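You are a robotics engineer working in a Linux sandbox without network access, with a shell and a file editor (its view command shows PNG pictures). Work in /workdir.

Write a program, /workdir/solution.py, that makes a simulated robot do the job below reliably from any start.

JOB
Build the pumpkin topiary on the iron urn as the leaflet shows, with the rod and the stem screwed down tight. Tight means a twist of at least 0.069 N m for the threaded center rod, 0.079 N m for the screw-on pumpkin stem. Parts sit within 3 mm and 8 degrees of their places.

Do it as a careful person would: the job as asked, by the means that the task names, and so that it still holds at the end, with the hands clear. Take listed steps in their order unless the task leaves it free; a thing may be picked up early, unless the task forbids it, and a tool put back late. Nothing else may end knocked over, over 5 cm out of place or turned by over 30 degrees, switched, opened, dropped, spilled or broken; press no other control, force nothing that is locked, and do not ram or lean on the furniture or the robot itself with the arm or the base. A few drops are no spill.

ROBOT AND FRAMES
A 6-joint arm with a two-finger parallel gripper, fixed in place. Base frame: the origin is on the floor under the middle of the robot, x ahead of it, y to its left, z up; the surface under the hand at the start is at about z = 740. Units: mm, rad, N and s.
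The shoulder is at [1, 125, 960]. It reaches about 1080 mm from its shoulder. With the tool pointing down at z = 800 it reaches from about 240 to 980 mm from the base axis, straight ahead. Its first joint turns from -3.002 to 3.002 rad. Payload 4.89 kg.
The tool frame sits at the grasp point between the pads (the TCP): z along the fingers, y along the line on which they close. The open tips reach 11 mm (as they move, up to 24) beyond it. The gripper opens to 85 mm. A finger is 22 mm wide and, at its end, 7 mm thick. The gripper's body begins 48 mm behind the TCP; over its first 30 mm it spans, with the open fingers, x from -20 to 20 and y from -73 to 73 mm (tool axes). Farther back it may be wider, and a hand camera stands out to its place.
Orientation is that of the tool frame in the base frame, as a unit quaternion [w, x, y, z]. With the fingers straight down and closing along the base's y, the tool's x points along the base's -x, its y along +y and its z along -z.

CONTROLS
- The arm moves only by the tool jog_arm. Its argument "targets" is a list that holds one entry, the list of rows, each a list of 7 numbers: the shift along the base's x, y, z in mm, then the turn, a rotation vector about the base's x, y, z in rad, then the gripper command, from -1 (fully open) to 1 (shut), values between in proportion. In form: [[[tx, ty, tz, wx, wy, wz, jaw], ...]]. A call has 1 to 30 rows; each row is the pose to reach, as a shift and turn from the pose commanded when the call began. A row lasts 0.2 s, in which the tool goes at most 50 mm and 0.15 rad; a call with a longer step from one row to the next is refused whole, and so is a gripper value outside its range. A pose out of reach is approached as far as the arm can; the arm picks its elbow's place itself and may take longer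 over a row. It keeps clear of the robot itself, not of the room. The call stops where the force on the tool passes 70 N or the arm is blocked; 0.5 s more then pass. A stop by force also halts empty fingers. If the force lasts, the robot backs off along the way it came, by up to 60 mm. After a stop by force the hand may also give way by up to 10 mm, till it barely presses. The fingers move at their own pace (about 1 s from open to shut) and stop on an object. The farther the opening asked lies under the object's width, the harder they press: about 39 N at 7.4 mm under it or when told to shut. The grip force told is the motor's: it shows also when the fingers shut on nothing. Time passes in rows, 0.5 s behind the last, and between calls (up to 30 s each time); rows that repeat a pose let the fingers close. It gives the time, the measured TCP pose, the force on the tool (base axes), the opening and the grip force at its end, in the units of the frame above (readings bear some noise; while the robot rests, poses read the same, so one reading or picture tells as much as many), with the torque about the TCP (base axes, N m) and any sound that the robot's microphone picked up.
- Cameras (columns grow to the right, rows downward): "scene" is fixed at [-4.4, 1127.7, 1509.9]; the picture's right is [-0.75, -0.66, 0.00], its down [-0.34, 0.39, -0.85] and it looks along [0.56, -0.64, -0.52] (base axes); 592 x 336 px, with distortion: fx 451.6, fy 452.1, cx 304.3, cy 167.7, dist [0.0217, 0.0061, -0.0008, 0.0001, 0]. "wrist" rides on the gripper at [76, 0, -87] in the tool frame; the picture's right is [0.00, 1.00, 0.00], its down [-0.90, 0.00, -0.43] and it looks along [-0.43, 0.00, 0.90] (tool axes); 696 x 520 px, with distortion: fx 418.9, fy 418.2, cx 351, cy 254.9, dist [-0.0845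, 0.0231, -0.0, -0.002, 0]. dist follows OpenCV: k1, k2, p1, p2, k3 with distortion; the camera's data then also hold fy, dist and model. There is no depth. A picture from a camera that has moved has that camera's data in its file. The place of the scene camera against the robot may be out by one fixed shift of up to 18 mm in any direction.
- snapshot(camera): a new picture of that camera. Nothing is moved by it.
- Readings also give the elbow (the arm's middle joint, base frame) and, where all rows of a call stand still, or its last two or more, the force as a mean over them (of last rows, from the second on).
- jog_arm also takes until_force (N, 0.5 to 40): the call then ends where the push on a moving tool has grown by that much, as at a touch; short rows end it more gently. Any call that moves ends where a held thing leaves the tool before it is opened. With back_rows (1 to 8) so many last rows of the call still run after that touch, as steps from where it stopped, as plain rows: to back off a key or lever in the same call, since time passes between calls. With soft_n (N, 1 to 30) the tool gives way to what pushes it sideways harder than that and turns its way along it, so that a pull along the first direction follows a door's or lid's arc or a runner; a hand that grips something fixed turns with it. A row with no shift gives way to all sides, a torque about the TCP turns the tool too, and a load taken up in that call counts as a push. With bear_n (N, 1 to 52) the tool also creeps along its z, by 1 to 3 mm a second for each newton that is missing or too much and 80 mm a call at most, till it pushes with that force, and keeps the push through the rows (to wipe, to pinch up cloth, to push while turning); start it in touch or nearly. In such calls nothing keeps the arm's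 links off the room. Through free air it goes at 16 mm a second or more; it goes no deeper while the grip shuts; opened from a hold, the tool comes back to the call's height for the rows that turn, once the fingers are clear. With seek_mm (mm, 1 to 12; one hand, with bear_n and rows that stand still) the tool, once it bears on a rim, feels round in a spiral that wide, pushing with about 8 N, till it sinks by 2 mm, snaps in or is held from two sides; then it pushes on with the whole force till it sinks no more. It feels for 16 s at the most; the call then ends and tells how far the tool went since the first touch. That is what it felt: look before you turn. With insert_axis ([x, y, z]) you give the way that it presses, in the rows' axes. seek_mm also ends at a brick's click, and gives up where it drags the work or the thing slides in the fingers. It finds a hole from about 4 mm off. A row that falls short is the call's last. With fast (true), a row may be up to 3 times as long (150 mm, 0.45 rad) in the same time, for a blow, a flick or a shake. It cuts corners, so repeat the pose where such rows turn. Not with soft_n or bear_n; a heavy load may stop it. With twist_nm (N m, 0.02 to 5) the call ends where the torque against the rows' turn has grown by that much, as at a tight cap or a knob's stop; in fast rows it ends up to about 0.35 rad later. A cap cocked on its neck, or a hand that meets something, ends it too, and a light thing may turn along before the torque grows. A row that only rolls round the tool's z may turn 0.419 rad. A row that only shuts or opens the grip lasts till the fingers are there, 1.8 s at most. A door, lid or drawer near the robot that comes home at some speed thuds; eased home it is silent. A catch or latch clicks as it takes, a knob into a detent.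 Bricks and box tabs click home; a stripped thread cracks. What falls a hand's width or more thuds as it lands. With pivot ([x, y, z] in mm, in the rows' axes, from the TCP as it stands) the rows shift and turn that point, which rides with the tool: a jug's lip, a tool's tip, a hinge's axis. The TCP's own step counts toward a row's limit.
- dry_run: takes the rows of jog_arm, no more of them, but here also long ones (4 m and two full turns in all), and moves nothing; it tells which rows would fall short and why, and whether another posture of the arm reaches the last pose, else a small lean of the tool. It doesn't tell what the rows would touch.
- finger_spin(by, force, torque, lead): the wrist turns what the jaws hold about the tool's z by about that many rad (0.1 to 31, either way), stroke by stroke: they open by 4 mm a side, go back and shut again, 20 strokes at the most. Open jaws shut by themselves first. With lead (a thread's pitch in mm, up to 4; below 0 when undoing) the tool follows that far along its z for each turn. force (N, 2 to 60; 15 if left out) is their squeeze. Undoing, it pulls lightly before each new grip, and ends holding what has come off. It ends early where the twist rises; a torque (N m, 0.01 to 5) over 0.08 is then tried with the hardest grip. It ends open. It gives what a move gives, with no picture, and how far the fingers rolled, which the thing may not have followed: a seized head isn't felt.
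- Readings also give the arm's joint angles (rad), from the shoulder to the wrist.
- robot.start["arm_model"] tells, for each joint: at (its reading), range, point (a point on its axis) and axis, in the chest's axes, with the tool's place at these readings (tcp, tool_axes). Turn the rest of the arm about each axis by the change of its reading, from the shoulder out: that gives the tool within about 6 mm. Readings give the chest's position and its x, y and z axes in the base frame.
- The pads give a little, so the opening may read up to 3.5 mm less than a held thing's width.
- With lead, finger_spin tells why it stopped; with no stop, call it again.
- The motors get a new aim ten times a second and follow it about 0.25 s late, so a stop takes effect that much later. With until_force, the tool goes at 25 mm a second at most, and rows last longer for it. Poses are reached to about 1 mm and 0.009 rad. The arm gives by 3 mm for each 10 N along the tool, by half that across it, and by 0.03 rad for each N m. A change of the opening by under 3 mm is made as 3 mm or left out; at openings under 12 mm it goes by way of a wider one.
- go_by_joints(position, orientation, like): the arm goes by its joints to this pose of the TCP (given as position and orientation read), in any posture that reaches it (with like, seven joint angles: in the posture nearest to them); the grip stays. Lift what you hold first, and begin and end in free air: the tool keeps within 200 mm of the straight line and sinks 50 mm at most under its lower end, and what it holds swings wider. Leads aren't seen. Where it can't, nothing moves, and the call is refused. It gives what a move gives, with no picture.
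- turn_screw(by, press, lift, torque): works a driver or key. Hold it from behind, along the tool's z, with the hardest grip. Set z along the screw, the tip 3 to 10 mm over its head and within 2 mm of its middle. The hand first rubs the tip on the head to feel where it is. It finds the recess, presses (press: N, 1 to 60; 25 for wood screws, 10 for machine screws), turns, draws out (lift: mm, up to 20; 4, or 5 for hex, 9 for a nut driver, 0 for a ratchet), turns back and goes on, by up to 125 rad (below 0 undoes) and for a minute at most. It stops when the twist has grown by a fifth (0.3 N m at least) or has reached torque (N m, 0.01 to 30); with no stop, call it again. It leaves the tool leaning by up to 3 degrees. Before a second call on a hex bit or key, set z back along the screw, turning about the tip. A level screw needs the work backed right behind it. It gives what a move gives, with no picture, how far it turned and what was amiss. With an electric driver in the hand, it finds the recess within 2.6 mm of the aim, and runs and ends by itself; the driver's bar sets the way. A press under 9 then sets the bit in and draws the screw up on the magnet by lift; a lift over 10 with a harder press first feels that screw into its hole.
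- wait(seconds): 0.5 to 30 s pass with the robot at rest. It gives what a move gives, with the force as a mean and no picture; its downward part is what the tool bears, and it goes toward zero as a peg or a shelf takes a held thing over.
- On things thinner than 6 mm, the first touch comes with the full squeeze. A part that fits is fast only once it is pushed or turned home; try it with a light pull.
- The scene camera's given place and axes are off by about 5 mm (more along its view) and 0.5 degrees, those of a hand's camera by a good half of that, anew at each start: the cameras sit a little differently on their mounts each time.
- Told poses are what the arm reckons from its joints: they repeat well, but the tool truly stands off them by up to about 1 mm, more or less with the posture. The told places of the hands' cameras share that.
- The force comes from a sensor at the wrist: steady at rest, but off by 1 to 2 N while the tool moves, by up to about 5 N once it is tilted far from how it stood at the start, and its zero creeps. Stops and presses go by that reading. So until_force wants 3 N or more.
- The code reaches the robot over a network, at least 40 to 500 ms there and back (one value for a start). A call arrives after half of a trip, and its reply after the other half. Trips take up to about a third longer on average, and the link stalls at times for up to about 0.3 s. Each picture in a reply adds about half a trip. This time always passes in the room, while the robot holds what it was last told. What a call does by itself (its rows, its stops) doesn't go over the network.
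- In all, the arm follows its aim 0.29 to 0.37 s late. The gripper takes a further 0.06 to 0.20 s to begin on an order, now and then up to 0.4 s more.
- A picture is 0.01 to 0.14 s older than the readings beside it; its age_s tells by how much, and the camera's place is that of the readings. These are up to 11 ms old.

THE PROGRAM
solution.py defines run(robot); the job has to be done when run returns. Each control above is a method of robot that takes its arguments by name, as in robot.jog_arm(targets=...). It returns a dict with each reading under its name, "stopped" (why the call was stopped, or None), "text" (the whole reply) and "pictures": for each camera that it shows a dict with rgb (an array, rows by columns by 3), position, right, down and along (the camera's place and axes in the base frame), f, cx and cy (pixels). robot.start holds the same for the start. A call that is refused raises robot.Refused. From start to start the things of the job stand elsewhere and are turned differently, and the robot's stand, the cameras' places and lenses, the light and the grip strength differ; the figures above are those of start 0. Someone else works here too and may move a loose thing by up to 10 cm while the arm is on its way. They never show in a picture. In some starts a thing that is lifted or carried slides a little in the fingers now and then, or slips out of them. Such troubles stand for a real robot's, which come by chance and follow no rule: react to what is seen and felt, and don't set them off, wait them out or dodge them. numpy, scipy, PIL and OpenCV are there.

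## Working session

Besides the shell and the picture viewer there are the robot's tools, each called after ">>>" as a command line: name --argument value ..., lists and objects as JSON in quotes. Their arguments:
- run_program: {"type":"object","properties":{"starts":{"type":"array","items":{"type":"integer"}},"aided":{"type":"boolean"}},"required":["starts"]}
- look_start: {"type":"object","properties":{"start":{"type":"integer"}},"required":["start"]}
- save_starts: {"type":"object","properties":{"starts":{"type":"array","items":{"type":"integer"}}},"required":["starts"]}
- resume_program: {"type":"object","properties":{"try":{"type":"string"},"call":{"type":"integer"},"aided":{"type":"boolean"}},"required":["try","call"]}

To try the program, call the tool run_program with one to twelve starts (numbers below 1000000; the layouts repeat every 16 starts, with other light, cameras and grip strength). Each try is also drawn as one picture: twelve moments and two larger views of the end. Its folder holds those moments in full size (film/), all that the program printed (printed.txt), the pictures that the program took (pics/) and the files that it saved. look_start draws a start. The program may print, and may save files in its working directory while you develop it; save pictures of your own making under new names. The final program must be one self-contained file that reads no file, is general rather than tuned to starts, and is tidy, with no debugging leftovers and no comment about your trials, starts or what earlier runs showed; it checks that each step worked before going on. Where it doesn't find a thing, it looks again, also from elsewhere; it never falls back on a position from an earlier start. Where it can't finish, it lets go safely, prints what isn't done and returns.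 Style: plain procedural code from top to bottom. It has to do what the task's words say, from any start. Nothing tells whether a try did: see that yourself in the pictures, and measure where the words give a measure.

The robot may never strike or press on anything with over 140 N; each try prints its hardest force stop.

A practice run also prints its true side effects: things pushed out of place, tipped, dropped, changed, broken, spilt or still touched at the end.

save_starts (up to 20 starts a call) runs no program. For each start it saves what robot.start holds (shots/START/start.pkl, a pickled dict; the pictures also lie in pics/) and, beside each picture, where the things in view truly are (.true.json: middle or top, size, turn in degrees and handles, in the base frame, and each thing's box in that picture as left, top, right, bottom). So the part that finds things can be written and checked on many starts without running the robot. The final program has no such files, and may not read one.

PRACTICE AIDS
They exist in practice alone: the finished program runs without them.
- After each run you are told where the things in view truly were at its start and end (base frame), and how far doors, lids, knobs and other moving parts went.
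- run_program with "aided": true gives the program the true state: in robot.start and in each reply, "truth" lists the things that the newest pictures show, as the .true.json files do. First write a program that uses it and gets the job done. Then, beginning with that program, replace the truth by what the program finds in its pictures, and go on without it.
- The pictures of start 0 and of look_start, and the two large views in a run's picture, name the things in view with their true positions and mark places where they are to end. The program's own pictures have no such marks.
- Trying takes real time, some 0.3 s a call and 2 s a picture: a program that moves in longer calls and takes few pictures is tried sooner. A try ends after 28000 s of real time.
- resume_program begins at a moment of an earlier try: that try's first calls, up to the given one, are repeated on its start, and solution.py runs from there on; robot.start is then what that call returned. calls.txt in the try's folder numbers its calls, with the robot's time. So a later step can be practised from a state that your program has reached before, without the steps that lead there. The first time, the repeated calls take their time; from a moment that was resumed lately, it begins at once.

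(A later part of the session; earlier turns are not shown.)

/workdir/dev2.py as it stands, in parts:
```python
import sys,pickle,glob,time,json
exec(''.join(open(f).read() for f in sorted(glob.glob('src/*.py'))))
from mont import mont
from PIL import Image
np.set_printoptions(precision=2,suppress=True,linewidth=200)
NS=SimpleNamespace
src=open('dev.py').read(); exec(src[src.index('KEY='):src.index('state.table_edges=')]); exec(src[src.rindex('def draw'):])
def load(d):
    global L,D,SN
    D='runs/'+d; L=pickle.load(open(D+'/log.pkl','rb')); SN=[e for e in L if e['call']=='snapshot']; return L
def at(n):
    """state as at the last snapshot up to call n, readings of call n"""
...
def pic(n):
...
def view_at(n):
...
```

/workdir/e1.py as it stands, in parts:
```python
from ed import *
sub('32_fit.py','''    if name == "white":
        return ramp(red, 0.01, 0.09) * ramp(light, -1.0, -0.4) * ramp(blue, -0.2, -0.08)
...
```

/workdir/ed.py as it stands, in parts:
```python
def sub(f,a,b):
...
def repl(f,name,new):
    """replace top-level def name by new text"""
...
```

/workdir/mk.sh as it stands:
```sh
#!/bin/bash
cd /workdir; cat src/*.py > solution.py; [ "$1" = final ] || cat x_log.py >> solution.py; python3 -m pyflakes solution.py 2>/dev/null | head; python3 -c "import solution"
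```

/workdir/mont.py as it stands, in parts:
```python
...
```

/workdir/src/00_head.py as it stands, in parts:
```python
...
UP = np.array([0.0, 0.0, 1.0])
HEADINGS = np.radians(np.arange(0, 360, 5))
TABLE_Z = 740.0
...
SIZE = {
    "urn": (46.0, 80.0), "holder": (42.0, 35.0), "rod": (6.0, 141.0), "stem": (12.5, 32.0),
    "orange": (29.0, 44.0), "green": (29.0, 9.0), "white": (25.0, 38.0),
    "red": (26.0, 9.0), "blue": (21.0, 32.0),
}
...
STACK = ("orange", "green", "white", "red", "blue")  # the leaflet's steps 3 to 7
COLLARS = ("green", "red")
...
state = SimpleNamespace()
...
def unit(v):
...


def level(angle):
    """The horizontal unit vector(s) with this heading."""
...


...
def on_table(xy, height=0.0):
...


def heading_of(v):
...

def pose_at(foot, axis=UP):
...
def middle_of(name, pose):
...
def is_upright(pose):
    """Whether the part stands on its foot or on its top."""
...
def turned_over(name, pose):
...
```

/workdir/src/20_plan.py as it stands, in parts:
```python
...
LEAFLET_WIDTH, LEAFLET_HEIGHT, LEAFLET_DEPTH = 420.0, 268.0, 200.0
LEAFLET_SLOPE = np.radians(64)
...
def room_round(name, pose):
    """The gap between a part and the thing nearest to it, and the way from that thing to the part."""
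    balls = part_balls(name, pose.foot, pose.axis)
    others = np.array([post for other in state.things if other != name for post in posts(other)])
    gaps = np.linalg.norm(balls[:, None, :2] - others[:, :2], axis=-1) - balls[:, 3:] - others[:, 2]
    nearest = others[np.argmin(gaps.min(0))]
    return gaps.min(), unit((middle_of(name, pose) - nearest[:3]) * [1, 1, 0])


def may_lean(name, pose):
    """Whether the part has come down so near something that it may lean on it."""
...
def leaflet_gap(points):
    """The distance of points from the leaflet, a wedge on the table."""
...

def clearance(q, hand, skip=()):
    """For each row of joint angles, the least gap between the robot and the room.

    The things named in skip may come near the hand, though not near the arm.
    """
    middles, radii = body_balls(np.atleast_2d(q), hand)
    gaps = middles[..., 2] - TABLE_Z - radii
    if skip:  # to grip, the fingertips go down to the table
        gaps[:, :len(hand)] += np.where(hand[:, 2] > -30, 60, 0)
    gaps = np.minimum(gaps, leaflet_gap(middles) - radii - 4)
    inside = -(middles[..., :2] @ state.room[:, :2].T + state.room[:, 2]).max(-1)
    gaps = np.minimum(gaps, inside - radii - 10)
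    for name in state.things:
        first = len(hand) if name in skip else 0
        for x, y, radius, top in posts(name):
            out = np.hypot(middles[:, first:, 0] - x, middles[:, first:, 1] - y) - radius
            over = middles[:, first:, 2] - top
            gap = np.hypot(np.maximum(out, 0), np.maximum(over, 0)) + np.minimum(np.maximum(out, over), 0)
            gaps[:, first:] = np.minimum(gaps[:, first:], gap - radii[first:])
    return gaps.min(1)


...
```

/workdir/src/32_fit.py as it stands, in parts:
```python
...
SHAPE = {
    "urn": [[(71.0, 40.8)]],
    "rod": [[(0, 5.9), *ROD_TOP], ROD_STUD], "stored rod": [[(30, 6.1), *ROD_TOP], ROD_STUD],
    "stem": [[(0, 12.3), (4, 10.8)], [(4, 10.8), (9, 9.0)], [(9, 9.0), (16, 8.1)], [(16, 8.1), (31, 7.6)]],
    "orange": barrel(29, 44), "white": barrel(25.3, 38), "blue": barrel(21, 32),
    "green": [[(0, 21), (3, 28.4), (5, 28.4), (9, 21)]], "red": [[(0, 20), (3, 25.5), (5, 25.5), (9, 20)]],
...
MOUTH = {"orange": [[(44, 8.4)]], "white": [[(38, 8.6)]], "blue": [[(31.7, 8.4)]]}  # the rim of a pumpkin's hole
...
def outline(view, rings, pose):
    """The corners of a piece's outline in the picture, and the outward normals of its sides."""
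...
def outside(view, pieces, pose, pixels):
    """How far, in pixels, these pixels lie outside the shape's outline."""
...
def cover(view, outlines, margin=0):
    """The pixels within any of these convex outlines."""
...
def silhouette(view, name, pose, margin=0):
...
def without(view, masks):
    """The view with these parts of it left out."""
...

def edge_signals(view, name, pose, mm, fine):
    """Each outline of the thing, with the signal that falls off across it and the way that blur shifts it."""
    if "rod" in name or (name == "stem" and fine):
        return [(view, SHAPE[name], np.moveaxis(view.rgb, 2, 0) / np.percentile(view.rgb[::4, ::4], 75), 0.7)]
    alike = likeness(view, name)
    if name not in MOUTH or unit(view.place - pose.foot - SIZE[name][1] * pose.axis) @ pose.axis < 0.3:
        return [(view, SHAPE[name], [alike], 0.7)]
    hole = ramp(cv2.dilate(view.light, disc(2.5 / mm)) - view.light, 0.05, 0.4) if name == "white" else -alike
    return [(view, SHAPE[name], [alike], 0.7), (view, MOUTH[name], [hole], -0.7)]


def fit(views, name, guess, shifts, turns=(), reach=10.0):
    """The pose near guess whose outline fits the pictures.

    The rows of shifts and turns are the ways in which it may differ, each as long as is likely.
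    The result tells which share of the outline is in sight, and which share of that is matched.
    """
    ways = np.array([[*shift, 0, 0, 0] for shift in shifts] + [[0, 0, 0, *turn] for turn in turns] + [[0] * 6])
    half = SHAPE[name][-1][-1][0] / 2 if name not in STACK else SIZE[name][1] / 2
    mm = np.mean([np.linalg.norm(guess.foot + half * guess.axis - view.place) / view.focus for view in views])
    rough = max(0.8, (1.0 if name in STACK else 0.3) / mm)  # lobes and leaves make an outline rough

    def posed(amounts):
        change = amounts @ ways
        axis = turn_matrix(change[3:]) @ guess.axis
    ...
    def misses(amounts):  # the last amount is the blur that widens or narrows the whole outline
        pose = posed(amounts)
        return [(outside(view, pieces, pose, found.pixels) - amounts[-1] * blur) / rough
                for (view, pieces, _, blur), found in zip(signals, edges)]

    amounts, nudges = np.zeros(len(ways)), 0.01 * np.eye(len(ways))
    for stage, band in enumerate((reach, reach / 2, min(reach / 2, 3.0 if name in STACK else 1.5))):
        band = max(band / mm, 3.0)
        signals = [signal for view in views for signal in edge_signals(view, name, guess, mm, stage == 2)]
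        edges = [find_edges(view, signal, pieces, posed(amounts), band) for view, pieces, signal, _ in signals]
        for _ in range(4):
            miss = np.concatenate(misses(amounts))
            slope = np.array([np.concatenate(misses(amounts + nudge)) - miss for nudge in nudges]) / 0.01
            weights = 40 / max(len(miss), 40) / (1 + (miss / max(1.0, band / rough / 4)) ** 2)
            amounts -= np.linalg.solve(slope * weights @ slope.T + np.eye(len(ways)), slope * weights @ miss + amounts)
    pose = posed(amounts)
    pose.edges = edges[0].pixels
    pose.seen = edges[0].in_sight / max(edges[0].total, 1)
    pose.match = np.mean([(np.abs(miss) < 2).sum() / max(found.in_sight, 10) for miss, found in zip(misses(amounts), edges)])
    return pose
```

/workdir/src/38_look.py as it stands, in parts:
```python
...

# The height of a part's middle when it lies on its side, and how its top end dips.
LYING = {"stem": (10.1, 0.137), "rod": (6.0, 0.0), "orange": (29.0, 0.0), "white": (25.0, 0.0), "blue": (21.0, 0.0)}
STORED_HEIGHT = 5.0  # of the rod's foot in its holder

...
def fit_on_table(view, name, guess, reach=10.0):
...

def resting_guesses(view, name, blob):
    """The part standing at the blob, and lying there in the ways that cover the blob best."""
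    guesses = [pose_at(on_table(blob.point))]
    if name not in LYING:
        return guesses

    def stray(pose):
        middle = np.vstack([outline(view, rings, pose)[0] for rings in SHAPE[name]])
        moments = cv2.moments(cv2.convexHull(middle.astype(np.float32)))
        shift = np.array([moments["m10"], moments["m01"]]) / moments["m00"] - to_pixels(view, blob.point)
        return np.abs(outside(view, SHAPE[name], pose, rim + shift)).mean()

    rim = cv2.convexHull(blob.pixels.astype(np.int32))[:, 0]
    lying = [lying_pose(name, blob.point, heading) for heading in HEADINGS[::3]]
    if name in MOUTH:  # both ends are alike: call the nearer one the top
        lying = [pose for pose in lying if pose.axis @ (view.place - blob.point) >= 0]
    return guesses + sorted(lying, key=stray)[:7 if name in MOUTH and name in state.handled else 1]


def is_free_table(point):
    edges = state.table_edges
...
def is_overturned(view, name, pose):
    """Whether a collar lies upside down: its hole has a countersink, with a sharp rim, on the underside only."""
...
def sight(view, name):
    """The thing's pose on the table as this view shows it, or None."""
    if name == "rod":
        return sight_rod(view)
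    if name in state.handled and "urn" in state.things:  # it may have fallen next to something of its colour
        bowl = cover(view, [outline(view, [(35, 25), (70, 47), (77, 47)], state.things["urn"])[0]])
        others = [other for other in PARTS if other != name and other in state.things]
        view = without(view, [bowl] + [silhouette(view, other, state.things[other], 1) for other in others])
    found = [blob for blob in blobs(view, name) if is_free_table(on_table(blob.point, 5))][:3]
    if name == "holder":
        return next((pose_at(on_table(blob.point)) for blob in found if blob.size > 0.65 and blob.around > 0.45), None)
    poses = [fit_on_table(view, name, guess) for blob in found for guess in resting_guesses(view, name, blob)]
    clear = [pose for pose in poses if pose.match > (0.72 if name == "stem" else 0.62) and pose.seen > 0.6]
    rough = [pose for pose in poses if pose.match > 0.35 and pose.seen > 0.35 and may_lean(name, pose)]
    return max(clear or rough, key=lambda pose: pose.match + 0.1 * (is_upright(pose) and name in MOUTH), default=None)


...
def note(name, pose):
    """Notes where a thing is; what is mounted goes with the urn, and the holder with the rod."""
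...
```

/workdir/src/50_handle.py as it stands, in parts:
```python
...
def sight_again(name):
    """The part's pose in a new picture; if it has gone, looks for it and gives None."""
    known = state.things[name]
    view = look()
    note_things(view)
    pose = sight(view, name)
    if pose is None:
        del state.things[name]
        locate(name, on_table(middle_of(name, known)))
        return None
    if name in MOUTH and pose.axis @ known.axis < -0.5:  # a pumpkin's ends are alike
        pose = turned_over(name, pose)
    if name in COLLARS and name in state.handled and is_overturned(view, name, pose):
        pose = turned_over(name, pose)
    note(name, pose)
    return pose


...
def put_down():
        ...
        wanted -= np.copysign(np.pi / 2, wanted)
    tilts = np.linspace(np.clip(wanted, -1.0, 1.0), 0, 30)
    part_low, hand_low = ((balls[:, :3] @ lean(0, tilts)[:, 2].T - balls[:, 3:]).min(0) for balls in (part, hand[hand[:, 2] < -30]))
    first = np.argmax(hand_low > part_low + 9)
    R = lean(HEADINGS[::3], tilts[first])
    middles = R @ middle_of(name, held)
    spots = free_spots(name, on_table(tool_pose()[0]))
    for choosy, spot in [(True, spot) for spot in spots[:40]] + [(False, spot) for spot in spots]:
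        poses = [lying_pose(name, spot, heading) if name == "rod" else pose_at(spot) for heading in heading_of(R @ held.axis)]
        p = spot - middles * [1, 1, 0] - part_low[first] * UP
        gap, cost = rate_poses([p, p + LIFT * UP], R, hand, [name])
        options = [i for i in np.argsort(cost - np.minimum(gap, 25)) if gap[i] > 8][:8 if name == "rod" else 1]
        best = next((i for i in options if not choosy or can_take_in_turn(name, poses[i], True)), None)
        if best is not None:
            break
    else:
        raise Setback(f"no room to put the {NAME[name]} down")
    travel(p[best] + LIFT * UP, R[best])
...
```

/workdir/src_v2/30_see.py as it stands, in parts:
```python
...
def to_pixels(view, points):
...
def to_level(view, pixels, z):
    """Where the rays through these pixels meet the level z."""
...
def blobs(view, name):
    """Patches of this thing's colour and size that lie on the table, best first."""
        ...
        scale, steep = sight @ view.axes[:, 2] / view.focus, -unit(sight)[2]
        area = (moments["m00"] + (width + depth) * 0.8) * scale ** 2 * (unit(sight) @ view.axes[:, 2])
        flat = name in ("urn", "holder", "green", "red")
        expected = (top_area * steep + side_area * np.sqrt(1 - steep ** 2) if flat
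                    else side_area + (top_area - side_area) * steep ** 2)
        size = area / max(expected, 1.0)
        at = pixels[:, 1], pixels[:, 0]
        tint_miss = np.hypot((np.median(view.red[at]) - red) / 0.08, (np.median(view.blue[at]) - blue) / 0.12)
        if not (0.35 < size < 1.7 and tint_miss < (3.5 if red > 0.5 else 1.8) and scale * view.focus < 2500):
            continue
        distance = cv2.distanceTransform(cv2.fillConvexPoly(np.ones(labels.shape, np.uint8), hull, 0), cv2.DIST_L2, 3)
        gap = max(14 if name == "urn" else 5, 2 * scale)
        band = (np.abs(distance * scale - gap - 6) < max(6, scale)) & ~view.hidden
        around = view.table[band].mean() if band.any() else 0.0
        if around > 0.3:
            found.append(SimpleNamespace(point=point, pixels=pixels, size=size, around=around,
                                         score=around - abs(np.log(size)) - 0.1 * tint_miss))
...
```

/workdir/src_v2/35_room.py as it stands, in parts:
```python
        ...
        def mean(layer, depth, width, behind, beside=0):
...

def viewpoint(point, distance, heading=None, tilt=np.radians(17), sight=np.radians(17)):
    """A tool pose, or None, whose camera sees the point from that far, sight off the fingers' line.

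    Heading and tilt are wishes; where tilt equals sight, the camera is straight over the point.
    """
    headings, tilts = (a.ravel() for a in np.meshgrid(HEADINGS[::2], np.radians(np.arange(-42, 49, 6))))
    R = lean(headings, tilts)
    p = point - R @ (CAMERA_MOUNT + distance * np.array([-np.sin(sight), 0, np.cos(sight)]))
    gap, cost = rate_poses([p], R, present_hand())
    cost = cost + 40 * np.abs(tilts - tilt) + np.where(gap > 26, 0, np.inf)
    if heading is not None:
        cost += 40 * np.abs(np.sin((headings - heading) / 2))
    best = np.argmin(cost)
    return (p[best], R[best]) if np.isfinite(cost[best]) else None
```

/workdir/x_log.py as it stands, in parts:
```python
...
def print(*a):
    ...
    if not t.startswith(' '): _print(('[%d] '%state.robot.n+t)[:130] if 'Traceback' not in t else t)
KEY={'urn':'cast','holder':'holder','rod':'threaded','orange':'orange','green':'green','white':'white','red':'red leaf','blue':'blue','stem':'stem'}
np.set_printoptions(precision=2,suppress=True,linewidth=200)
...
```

View /workdir/v/a.png

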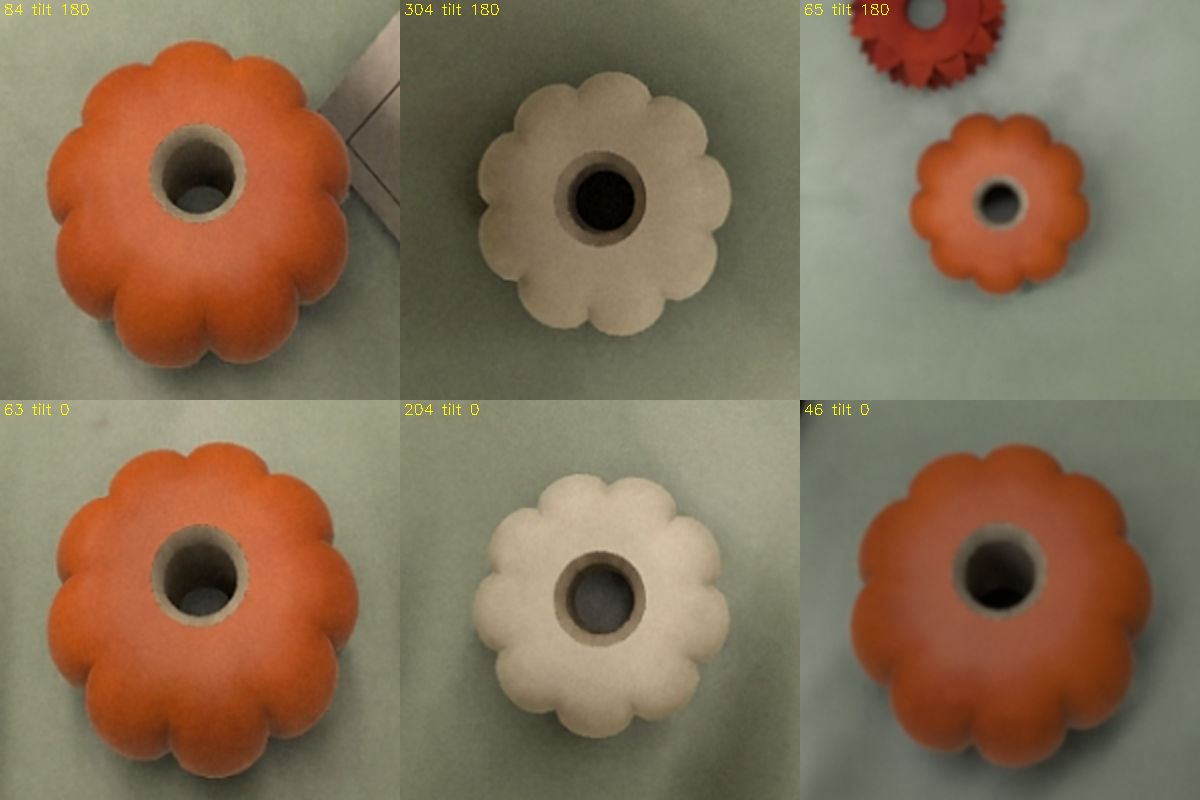

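```bash
cd /workdir && cp -r src src_v3 && cat > /tmp/e.py <<'E'
from ed import *
sub('38_look.py','''# The height of a part's middle when it lies on its side, and how its top end dips.
LYING = {"stem": (10.1, 0.137), "rod": (6.0, 0.0), "orange": (29.0, 0.0), "white": (25.0, 0.0), "blue": (21.0, 0.0)}
''','''# The ways in which a part can rest, other than on an end: the height of its middle, and how its top end dips.
LYING = {
    "stem": [(10.1, 0.137)], "rod": [(6.0, 0.0)], "green": [(29.0, 0.0)], "red": [(26.0, 0.0)],
    "orange": [(29.0, 0.0), (30.0, -0.51)], "white": [(25.0, 0.0), (26.0, -0.51)], "blue": [(21.0, 0.0), (22.0, -0.51)],
}
''')
repl('38_look.py','lying_pose','''
def lying_pose(name, point, heading, rise, dip):
    axis = np.cos(dip) * level(heading) - np.sin(dip) * UP
    return pose_at(on_table(point, rise) - SIZE[name][1] / 2 * axis, axis)
''')
repl('38_look.py','resting_guesses','''
def resting_guesses(view, name, blob):
    """The part standing at the blob, and lying there in the ways that are worth a fit."""
    standing = pose_at(on_table(blob.point))
    if name not in LYING or (name in COLLARS and name not in state.handled):
        return [standing]

    def stray(pose):
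        middle = np.vstack([outline(view, rings, pose)[0] for rings in SHAPE[name]])
        moments = cv2.moments(cv2.convexHull(middle.astype(np.float32)))
        shift = np.array([moments["m10"], moments["m01"]]) / moments["m00"] - pixel
        return np.abs(outside(view, SHAPE[name], pose, rim + shift)).mean()

    pixel, rim = to_pixels(view, blob.point), cv2.convexHull(blob.pixels.astype(np.int32))[:, 0]
    lying = [lying_pose(name, to_level(view, pixel, TABLE_Z + rise)[0], heading, rise, dip)
             for rise, dip in LYING[name] for heading in HEADINGS[::3]]
    if name in MOUTH:  # both ends are alike: call the upper or else the nearer one the top
        lying = [pose for pose in lying if pose.axis[2] > 0.1 or pose.axis @ (view.place - blob.point) >= 0]
    return [standing] + (lying[::2] if name in MOUTH and name in state.handled else [min(lying, key=stray)])
''')
sub('38_look.py','''        view = without(view, [bowl] + [silhouette(view, other, state.things[other], 1) for other in others])
''','''        paper = [cover(view, [to_pixels(view, leaflet_corners())])] if name == "white" else []
        view = without(view, [bowl, *paper] + [silhouette(view, other, state.things[other], 1) for other in others])
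''')
sub('38_look.py','''key=lambda pose: pose.match + 0.1 * (is_upright(pose) and name in MOUTH), default=None)''','''key=lambda pose: pose.match + 0.1 * shows_mouth(view, name, pose), default=None)''')
sub('32_fit.py','''def edge_signals(''','''def shows_mouth(view, name, pose):
    return name in MOUTH and unit(view.place - pose.foot - SIZE[name][1] * pose.axis) @ pose.axis > 0.3


def edge_signals(''')
sub('32_fit.py','''    if name not in MOUTH or unit(view.place - pose.foot - SIZE[name][1] * pose.axis) @ pose.axis < 0.3:''','''    if not shows_mouth(view, name, pose):''')
sub('30_see.py','''        if not (0.35 < size < 1.7 and''','''        least = 0.15 if name in COLLARS and name in state.handled else 0.35  # it may stand on its edge
        if not (least < size < 1.7 and''')
sub('20_plan.py','''def clearance(''','''def leaflet_corners():
    """The corners of the lower half of the leaflet's face, with a margin."""
    middle, back = state.leaflet
    slope, side = np.cos(LEAFLET_SLOPE) * back + np.sin(LEAFLET_SLOPE) * UP, np.cross(UP, back)
    return [middle - 5 * back + up * slope + sign * (LEAFLET_WIDTH / 2 + 8) * side for up in (0, 150) for sign in (-1, 1)]


def clearance(''')
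sub('20_plan.py','''    nearest = others[np.argmin(gaps.min(0))]
''','''    paper_gap = (leaflet_gap(balls[:, :3]) - balls[:, 3]).min()
    if paper_gap < gaps.min():
        return paper_gap, -state.leaflet[1]
    nearest = others[np.argmin(gaps.min(0))]
''')
sub('50_handle.py','''    if name in MOUTH and pose.axis @ known.axis < -0.5:  # a pumpkin's ends are alike
        pose = turned_over(name, pose)
    if name in COLLARS and name in state.handled and is_overturned(view, name, pose):
        pose = turned_over(name, pose)
    note(name, pose)
    return pose
''','''    if name in COLLARS and is_upright(pose):
        reverse = name in state.handled and is_overturned(view, name, pose)
    else:
        reverse = name in STACK and pose.axis @ known.axis < -0.5  # its ends look alike
    note(name, turned_over(name, pose) if reverse else pose)
    return state.things[name]
''')
sub('50_handle.py','''        poses = [lying_pose(name, spot, heading) if name == "rod" else pose_at(spot) for heading in heading_of(R @ held.axis)]
''','''        poses = [lying_pose(name, spot, heading, *LYING[name][0]) if name == "rod" else pose_at(spot)
                 for heading in heading_of(R @ held.axis)]
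''')
E
PYTHONPATH=. python3 /tmp/e.py && cat > t_fallen.py <<'E'
exec(open('dev2.py').read())
from multiprocessing import Pool
K={'orange':'orange','white':'white','blue':'blue','green':'green','red':'red leaf'}
def job(d):
    load(d[5:]); out=[]
    for e in SN:
        if 'wrist' not in e['pic'] or not e.get('truth'): continue
        st=pickle.loads(e['state'])
        for name in K:
            t=[t for t in e['truth'] if K[name] in t['name']]
            if not t or name not in st.get('handled',()) or name in st['mounted'] or (st['held'] and st['held'].name==name): continue
            t=t[0]
            if not 730<t['centre'][2]<775: continue
            v=view_at(e['n']); c=to_pixels(v,t['centre'])
            if not(25<c[0]<670 and 25<c[1]<495) or v.hidden[int(c[1]),int(c[0])]: continue
            t0=time.time(); p=sight(v,name); t0=time.time()-t0
            tt=min(t['tilt'],180-t['tilt'])
            if p is None: out.append('%d%s:NONE(t%d)'%(e['n'],name[0],tt)); continue
            er=middle_of(name,p)-t['centre']; dt=np.degrees(np.arccos(abs(p.axis[2])))-tt
            out.append('%d%s:t%d%s%+.0f,m%.2f%s'%(e['n'],name[0],tt,str(er.round().astype(int).tolist()).replace(' ',''),dt,p.match,'L'*bool(may_lean(name,p))) if np.abs(er).max()>3 or abs(dt)>4 else ('t%d'%tt if tt else '.'))
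    return d[5:]+' '+' '.join(out)
with Pool(2) as P: print('\n'.join(P.map(job,sorted(sum([glob.glob(a) for a in sys.argv[1:]],[])))))
E
time python3 t_fallen.py 'runs/035_*' 'runs/031_*'
```

```text
031_start41 . . . . . . .
031_start42 t90 t90 t90 . . . . . . . . . . .
031_start43 . . . . . . . .
031_start44 . . . . . . . . . . .
031_start45 
031_start46 . . . . . . . . . t61 t61 t61 t61 t61 t61 t61 314b:t61[0,-1,-1]+29,m0.93 .
031_start47 
031_start48 . . . . . . . . . . . . . . .
035_start69 57o:NONE(t0) . . t90 t90 t90 t90 . . . . . . . . . . t90 t90 . . . . . 346b:t0[0,-1,6]+61,m1.00 . .
035_start70 . . . . . . . . . . . . . 225w:t0[1,5,7]+61,m0.99 . . . . . . . . . . . . . .
035_start71 . . . . . . . . . . . . . . t61 t61 t61 t61
035_start72 . . . . . . . . . . . 218w:t61[0,-1,-1]+29,m1.00 t61 t61 t61 232w:t61[-2,2,-1]+29,m0.94 t61 239w:t61[-1,1,-1]+29,m0.94 t61 t61 t61 t61 t61 t61 t61 t90 282w:NONE(t90) 298w:t0[1,4,7]+61,m1.00 . . . . . . t90 t90 t90 t90 t90 t90 t90 t90 t90 t90 t90 t90 t90 t90 t90 t90 t90 t90 t90 t90 t90 t90
035_start73 . . . . . . . . . . . . . . . 256w:t42[-3,0,0]+19,m1.00L 260w:t42[0,0,0]+19,m1.00L 262w:t42[-2,-1,0]+19,m0.87L 266w:t42[1,-1,0]+19,m0.92L 268w:t42[-2,1,-1]+48,m0.95L 270w:t42[-2,0,0]+19,m1.00L 272w:t42[-3,-1,-1]+48,m0.78L 274w:t42[0,0,0]+19,m1.00L 278w:t42[-1,0,0]+19,m1.00L 280w:t42[0,0,0]+19,m1.00L 284w:t42[-2,-1,-1]+48,m0.91L 286w:t42[-1,-1,0]+19,m0.98L 290w:t42[-1,2,0]+19,m0.97L 297w:t42[-2,0,0]+19,m1.00L 311w:t42[-3,-1,-1]+48,m0.89L 313w:t42[-3,1,0]+19,m1.00L 321w:t42[-1,1,0]+19,m0.98L 323w:t42[-2,-1,0]+19,m0.94L 327w:t42[-2,-1,0]+19,m0.90L 329w:t42[-1,0,0]+19,m0.97L 331w:t42[-2,0,0]+19,m0.95L 333w:t42[-3,0,0]+19,m1.00L 335w:t42[-1,1,-1]+48,m0.91L 343w:t42[-1,0,0]+19,m0.93L 347w:t42[-1,1,0]+19,m1.00L 353w:t42[-1,-1,0]+19,m0.96L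 355w:t42[-2,1,0]+19,m1.00L 360w:t42[-2,-1,0]+19,m0.98L 372w:t42[-4,1,-1]+48,m0.71L 376w:t42[-2,0,-1]+48,m1.00L 378w:t42[-3,0,-1]+48,m0.90L 382w:t42[-8,0,-1]+48,m0.68 384w:t42[-2,1,0]+19,m1.00L 394w:t42[-5,0,-1]+48,m0.84L 396w:t42[-3,0,0]+19,m0.98L 400w:t42[-1,0,0]+19,m0.88L 404w:t42[0,0,0]+19,m1.00L 408w:t42[-5,2,0]+19,m0.81L 410w:t42[0,-1,-1]+48,m1.00L 412w:t42[-1,1,-1]+48,m0.91L
035_start74 . .
035_start75 . . . . . . . . . . . . . . . . . . . . t90 t90 373b:t90[0,-1,1]-29,m0.84 t90 t90
035_start76 . . . . . . . . . . . . . . . . . . . . . . . t90 t90 t90 t90 t90
real	1m5.598s
user	2m4.056s
sys	0m0.800s
```

```bash
cd /workdir && cat > /tmp/e.py <<'E'
from ed import *
sub('32_fit.py','''    pose.match = np.mean([(np.abs(miss) < 2).sum() / max(found.in_sight, 10) for miss, found in zip(misses(amounts), edges)])
''','''    left = [np.abs(miss) for miss in misses(amounts)]
    pose.match = np.mean([(miss < 2).sum() / max(found.in_sight, 10) for miss, found in zip(left, edges)])
    pose.stray = np.mean([np.minimum(miss, 2).sum() / max(len(miss), 1) for miss in left])
''')
E
PYTHONPATH=. python3 /tmp/e.py && cat > /tmp/a.py <<'E'
exec(open('dev2.py').read())
for d,n,name in (('031_start46',314,'blue'),('035_start69',346,'blue'),('035_start70',225,'white'),('035_start72',218,'white'),('035_start72',232,'white'),('035_start72',282,'white'),('035_start72',298,'white'),('035_start75',373,'blue'),('035_start69',57,'orange')):
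    load(d); v=view_at(n); t=[t for t in L[n-1]['truth'] if name in t['name']][0]
    bl=blobs(v,name); print(d,n,name,t['tilt'],'dist %.0f'%np.linalg.norm(v.place-t['centre']),[(round(b.size,2),round(b.around,2)) for b in bl])
    if not bl: continue
    ps=[fit_on_table(v,name,g) for g in resting_guesses(v,name,bl[0])]
    best={}
    for p in sorted(ps,key=lambda p:-(p.match+0.1*shows_mouth(v,name,p)-0.3*p.stray)): best.setdefault(round(np.degrees(np.arccos(p.axis[2]))),p)
    for k,p in best.items(): print('    ',k,'m%.2f s%.2f seen%.2f'%(p.match,p.stray,p.seen),shows_mouth(v,name,p),middle_of(name,p)-t['centre'])
E
python3 /tmp/a.py
```

```text
031_start46 314 blue 119 dist 174 [(np.float64(1.08), np.float64(0.92))]
     90 m0.93 s0.54 seen1.00 False [ 0.15 -1.02 -1.  ]
     61 m0.87 s0.48 seen1.00 False [ 0.72 -0.62  0.  ]
     0 m0.46 s0.53 seen1.00 True [ 1.62 -0.35 -6.  ]
035_start69 346 blue 180 dist 393 [(np.float64(1.07), np.float64(0.98))]
     0 m0.99 s0.43 seen1.00 True [-0.61  0.31  0.  ]
     61 m1.00 s0.78 seen1.00 True [-0.13 -0.53  6.  ]
     90 m0.73 s0.94 seen1.00 False [-0.64  0.31  5.  ]
035_start70 225 white 180 dist 447 [(np.float64(1.21), np.float64(1.0))]
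     0 m0.99 s0.48 seen1.00 True [-0.76  1.22  0.  ]
     61 m0.99 s0.63 seen1.00 True [1.16 4.62 7.  ]
     90 m0.91 s0.80 seen1.00 True [1.2 4.  6. ]
035_start72 218 white 61 dist 381 [(np.float64(1.15), np.float64(1.0)), (np.float64(0.59), np.float64(1.0))]
     61 m1.00 s0.29 seen1.00 False [ 0.4  -1.17  0.  ]
     90 m1.00 s0.44 seen1.00 False [ 0.25 -0.74 -1.  ]
     0 m0.45 s1.47 seen1.00 True [ 2.09 -1.96 -7.  ]
035_start72 232 white 61 dist 138 [(np.float64(1.51), np.float64(0.59)), (np.float64(0.74), np.float64(0.34))]
     61 m0.93 s0.76 seen1.00 True [-0.8   0.91  0.  ]
     90 m0.94 s0.82 seen1.00 True [-1.79  1.51 -1.  ]
     0 m0.33 s1.41 seen1.00 True [-6.2   8.55 -7.  ]
035_start72 282 white 90 dist 144 [(np.float64(1.5), np.float64(0.9)), (np.float64(1.2), np.float64(0.52)), (np.float64(0.88), np.float64(0.41))]
     61 m1.00 s0.49 seen1.00 True [1.39 0.24 1.  ]
     90 m1.00 s0.56 seen1.00 True [ 0.48 -0.14  0.  ]
     0 m0.43 s1.43 seen1.00 True [-4.24 -4.4  -6.  ]
035_start72 298 white 180 dist 442 [(np.float64(1.23), np.float64(1.0)), (np.float64(1.33), np.float64(1.0))]
     0 m0.99 s0.53 seen1.00 True [0.68 0.55 0.  ]
     61 m1.00 s0.75 seen1.00 True [0.95 4.39 7.  ]
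     90 m0.83 s1.02 seen1.00 True [0.85 4.15 6.  ]
035_start75 373 blue 90 dist 410 [(np.float64(0.79), np.float64(1.0))]
     90 m0.89 s0.44 seen0.67 False [-0.98 -0.09  0.  ]
     61 m0.89 s0.50 seen0.67 False [-1.36 -0.19  1.  ]
     0 m0.46 s0.38 seen0.66 True [-1.26  0.86 -5.  ]
035_start69 57 orange 0 dist 423 [(np.float64(1.56), np.float64(1.0))]
     61 m0.59 s1.04 seen0.60 True [-10.12 -17.98   8.  ]
     90 m0.35 s1.37 seen0.64 True [ -9.51 -24.22   7.  ]
     0 m0.15 s0.98 seen0.63 True [ -9.13 -20.81   0.  ]
```

```bash
cd /workdir && cat > /tmp/a.py <<'E'
exec(open('dev2.py').read())
ims=[]
for d,n,name in (('035_start72',232,'white'),('035_start72',282,'white'),('035_start69',57,'orange')):
    load(d); v=view_at(n); t=[t for t in L[n-1]['truth'] if name in t['name']][0]
    bl=blobs(v,name)
    ps=[fit_on_table(v,name,g) for g in resting_guesses(v,name,bl[0])]
    best={}
    for p in sorted(ps,key=lambda p:-(p.match+0.1*shows_mouth(v,name,p)-0.3*p.stray)): best.setdefault(round(np.degrees(np.arccos(p.axis[2]))),p)
    im=v.rgb.astype(np.uint8).copy()
    for k,col in ((61,(255,0,0)),(90,(0,0,255))):
        print(k,best[k].axis)
        for rings in SHAPE[name]+MOUTH[name]: cv2.polylines(im,[outline(v,rings,best[k])[0].round().astype(np.int32)],True,col,1)
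    c=to_pixels(v,t['centre']).astype(int)
    ims.append(cv2.resize(np.pad(im,((200,200),(200,200),(0,0)))[c[1]+200-120:c[1]+200+120,c[0]+200-120:c[0]+200+120],None,fx=2,fy=2))
Image.fromarray(np.hstack(ims)).save('v/a.png')
E
python3 /tmp/a.py
```

```text
61 [0.87 0.01 0.49]
90 [-0. -1.  0.]
61 [ 0.84 -0.24  0.49]
90 [0.33 0.94 0.  ]
61 [0.4  0.78 0.49]
90 [0.2  0.98 0.  ]
```

View /workdir/v/a.png

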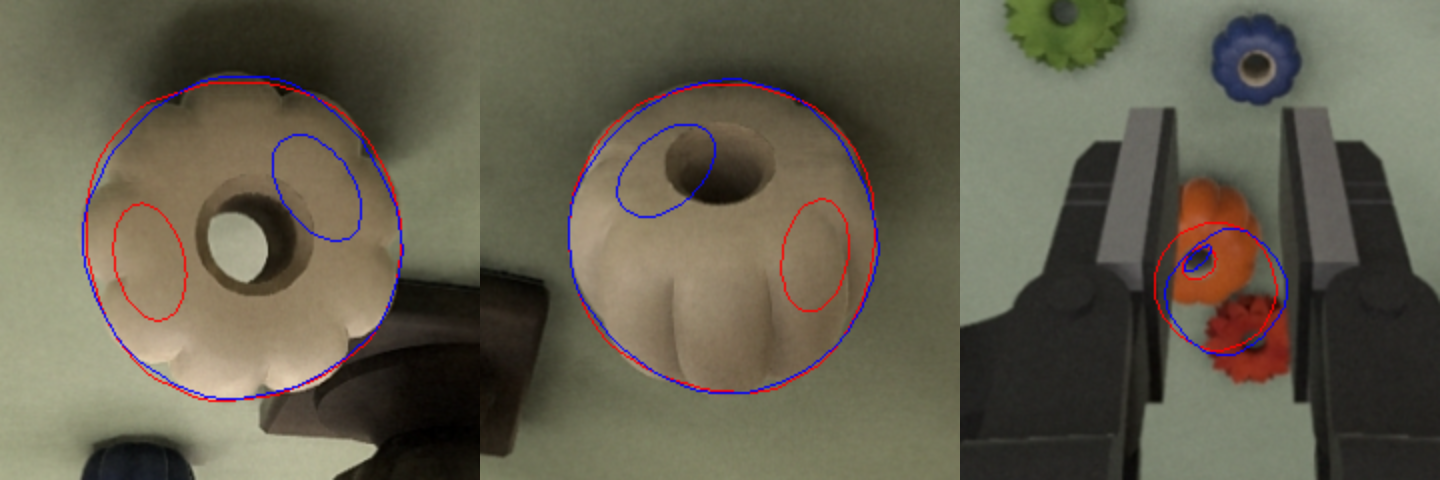

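```bash
cd /workdir && cat > /tmp/e.py <<'E'
from ed import *
sub('32_fit.py','''def shows_mouth(view, name, pose):
    return name in MOUTH and unit(view.place - pose.foot - SIZE[name][1] * pose.axis) @ pose.axis > 0.3


''','')
sub('32_fit.py','''    if not shows_mouth(view, name, pose):''','''    if name not in MOUTH or unit(view.place - pose.foot - SIZE[name][1] * pose.axis) @ pose.axis < 0.3:''')
sub('32_fit.py','''edge_signals(view, name, guess, mm, stage == 2)]''','''edge_signals(view, name, posed(amounts), mm, stage == 2)]''')
sub('32_fit.py','''    pose.stray = np.mean([np.minimum(miss, 2).sum() / max(len(miss), 1) for miss in left])
''','''    stray = np.mean([np.minimum(miss, 2).sum() / max(len(miss), 1) for miss in left])
    pose.merit = pose.match - 0.3 * stray + 0.2 * (len(signals) > len(views))
''')
sub('32_fit.py','''    The result tells which share of the outline is in sight, and which share of that is matched.
''','''    The result tells which share of the outline is in sight (seen), which share of that is matched
    (match), and how it ranks among other poses (merit): a pumpkin's mouth in its place counts extra.
''')
sub('38_look.py','''key=lambda pose: pose.match + 0.1 * shows_mouth(view, name, pose), default=None)''','''key=lambda pose: pose.merit, default=None)''')
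sub('20_plan.py','''def leaflet_corners():
    """The corners of the lower half of the leaflet's face, with a margin."""
    middle, back = state.leaflet
    slope, side = np.cos(LEAFLET_SLOPE) * back + np.sin(LEAFLET_SLOPE) * UP, np.cross(UP, back)
    return [middle - 5 * back + up * slope + sign * (LEAFLET_WIDTH / 2 + 8) * side for up in (0, 150) for sign in (-1, 1)]


''','')
sub('35_room.py','''def viewpoint(''','''def leaflet_cover(view):
    """The pixels that show the lower half of the leaflet, with a margin."""
    middle, back = state.leaflet
    slope, side = np.cos(LEAFLET_SLOPE) * back + np.sin(LEAFLET_SLOPE) * UP, np.cross(UP, back)
    steps = np.array(list(product(np.linspace(0, 150, 6), np.linspace(-0.52, 0.52, 15) * LEAFLET_WIDTH)))
    points = middle - 5 * back + steps @ [slope, side]
    ahead = points[unit(points - view.place) @ view.axes[:, 2] > 0.3]
    return cover(view, [to_pixels(view, ahead)] if len(ahead) else [])


def viewpoint(''')
sub('38_look.py','''[cover(view, [to_pixels(view, leaflet_corners())])]''','''[leaflet_cover(view)]''')
E
PYTHONPATH=. python3 /tmp/e.py && sed -i "s/print('\\\\n'.join(P.map(job/print('\\\\n'.join(x[:420] for x in P.map(job/" t_fallen.py && time python3 t_fallen.py 'runs/035_*' 'runs/031_*' 'runs/030_*' 'runs/029_start17' 'runs/021_start1[01]'
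```

```text
021_start10 
021_start11 
029_start17 t90 t90 . .
030_start32 . . . . .
030_start33 t61 t61 t61 t61 t61 t61 . . . . . . . t90 t90
030_start34 . . . . . . . . .
030_start35 . . . 209w:t90[-2,6,1]-29,m0.66 t90 t90 t90 t90 . . . . .
030_start36 
030_start37 . . . . . . . . .
030_start39 . . . . . . . . . .
030_start40 . . t90 t90 t90 t90 t90 t90 t90 t90 t90 t90 t90 t90 t90 t90 t90 t90 t90 t90 t90 t90 . . . . . . . .
031_start41 . . . . . . .
031_start42 t90 t90 t90 . . . . . . . . . . .
031_start43 . . . . . . . .
031_start44 . . . . . . . . . . .
031_start45 
031_start46 . . . . . . . . . t61 t61 t61 t61 t61 t61 t61 314b:t61[0,-1,-1]+29,m0.93 .
031_start47 
031_start48 . . . . . . . . . . . . . . .
035_start69 57o:NONE(t0) . . t90 t90 t90 t90 . . . . . . . . . . t90 t90 . . . . . . . .
035_start70 . . . . . . . . . . . . . . . . . . . . . . . . . . . .
035_start71 . . . . . . . . . . . . . . t61 t61 t61 t61
035_start72 . . . . . . . . . . . t61 t61 t61 t61 t61 t61 t61 t61 t61 t61 t61 t61 t61 t61 t90 t90 . . . . . . . t90 t90 t90 t90 t90 t90 t90 t90 t90 t90 t90 t90 t90 t90 t90 t90 t90 t90 t90 t90 t90 t90
035_start73 . . . . . . . . . . . . . . . 256w:t42[-1,-1,0]+19,m1.00L 260w:t42[1,0,0]+19,m0.81L 262w:t42[-2,-1,0]+19,m0.87L 266w:t42[1,-1,0]+19,m0.83L 268w:t42[0,1,0]+19,m0.88L 270w:t42[0,0,0]+19,m0.84L 272w:t42[-3,-1,-1]+48,m0.78L 274w:t42[1,0,0]+19,m0.91L 278w:t42[-1,1,0]+19,m0.77L 280w:t42[1,0,0]+19,m0.90L 284w:t42[-1,-1,0]+19,m0.95L 286w:t42[-1,0,-1]+48,m1.00L 290w:t42[1,-1,0]+19,m0.84L 297w:t42[-2,0,0]+19,m0.50L
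035_start74 . .
035_start75 . . . . . . . . . . . . . . . . . . . . t90 t90 t90 t90 t90
035_start76 . . . . . . . . . . . . . . . . . . . . . . . t90 t90 t90 t90 t90
real	1m25.939s
user	2m24.994s
sys	0m0.921s
```

```bash
cd /workdir && ./mk.sh && cat x_drop2.py >> solution.py && echo "COUNTS=dict.fromkeys(PARTS,2)|{'rod':0}" >> solution.py
```

```text
(no output)
```

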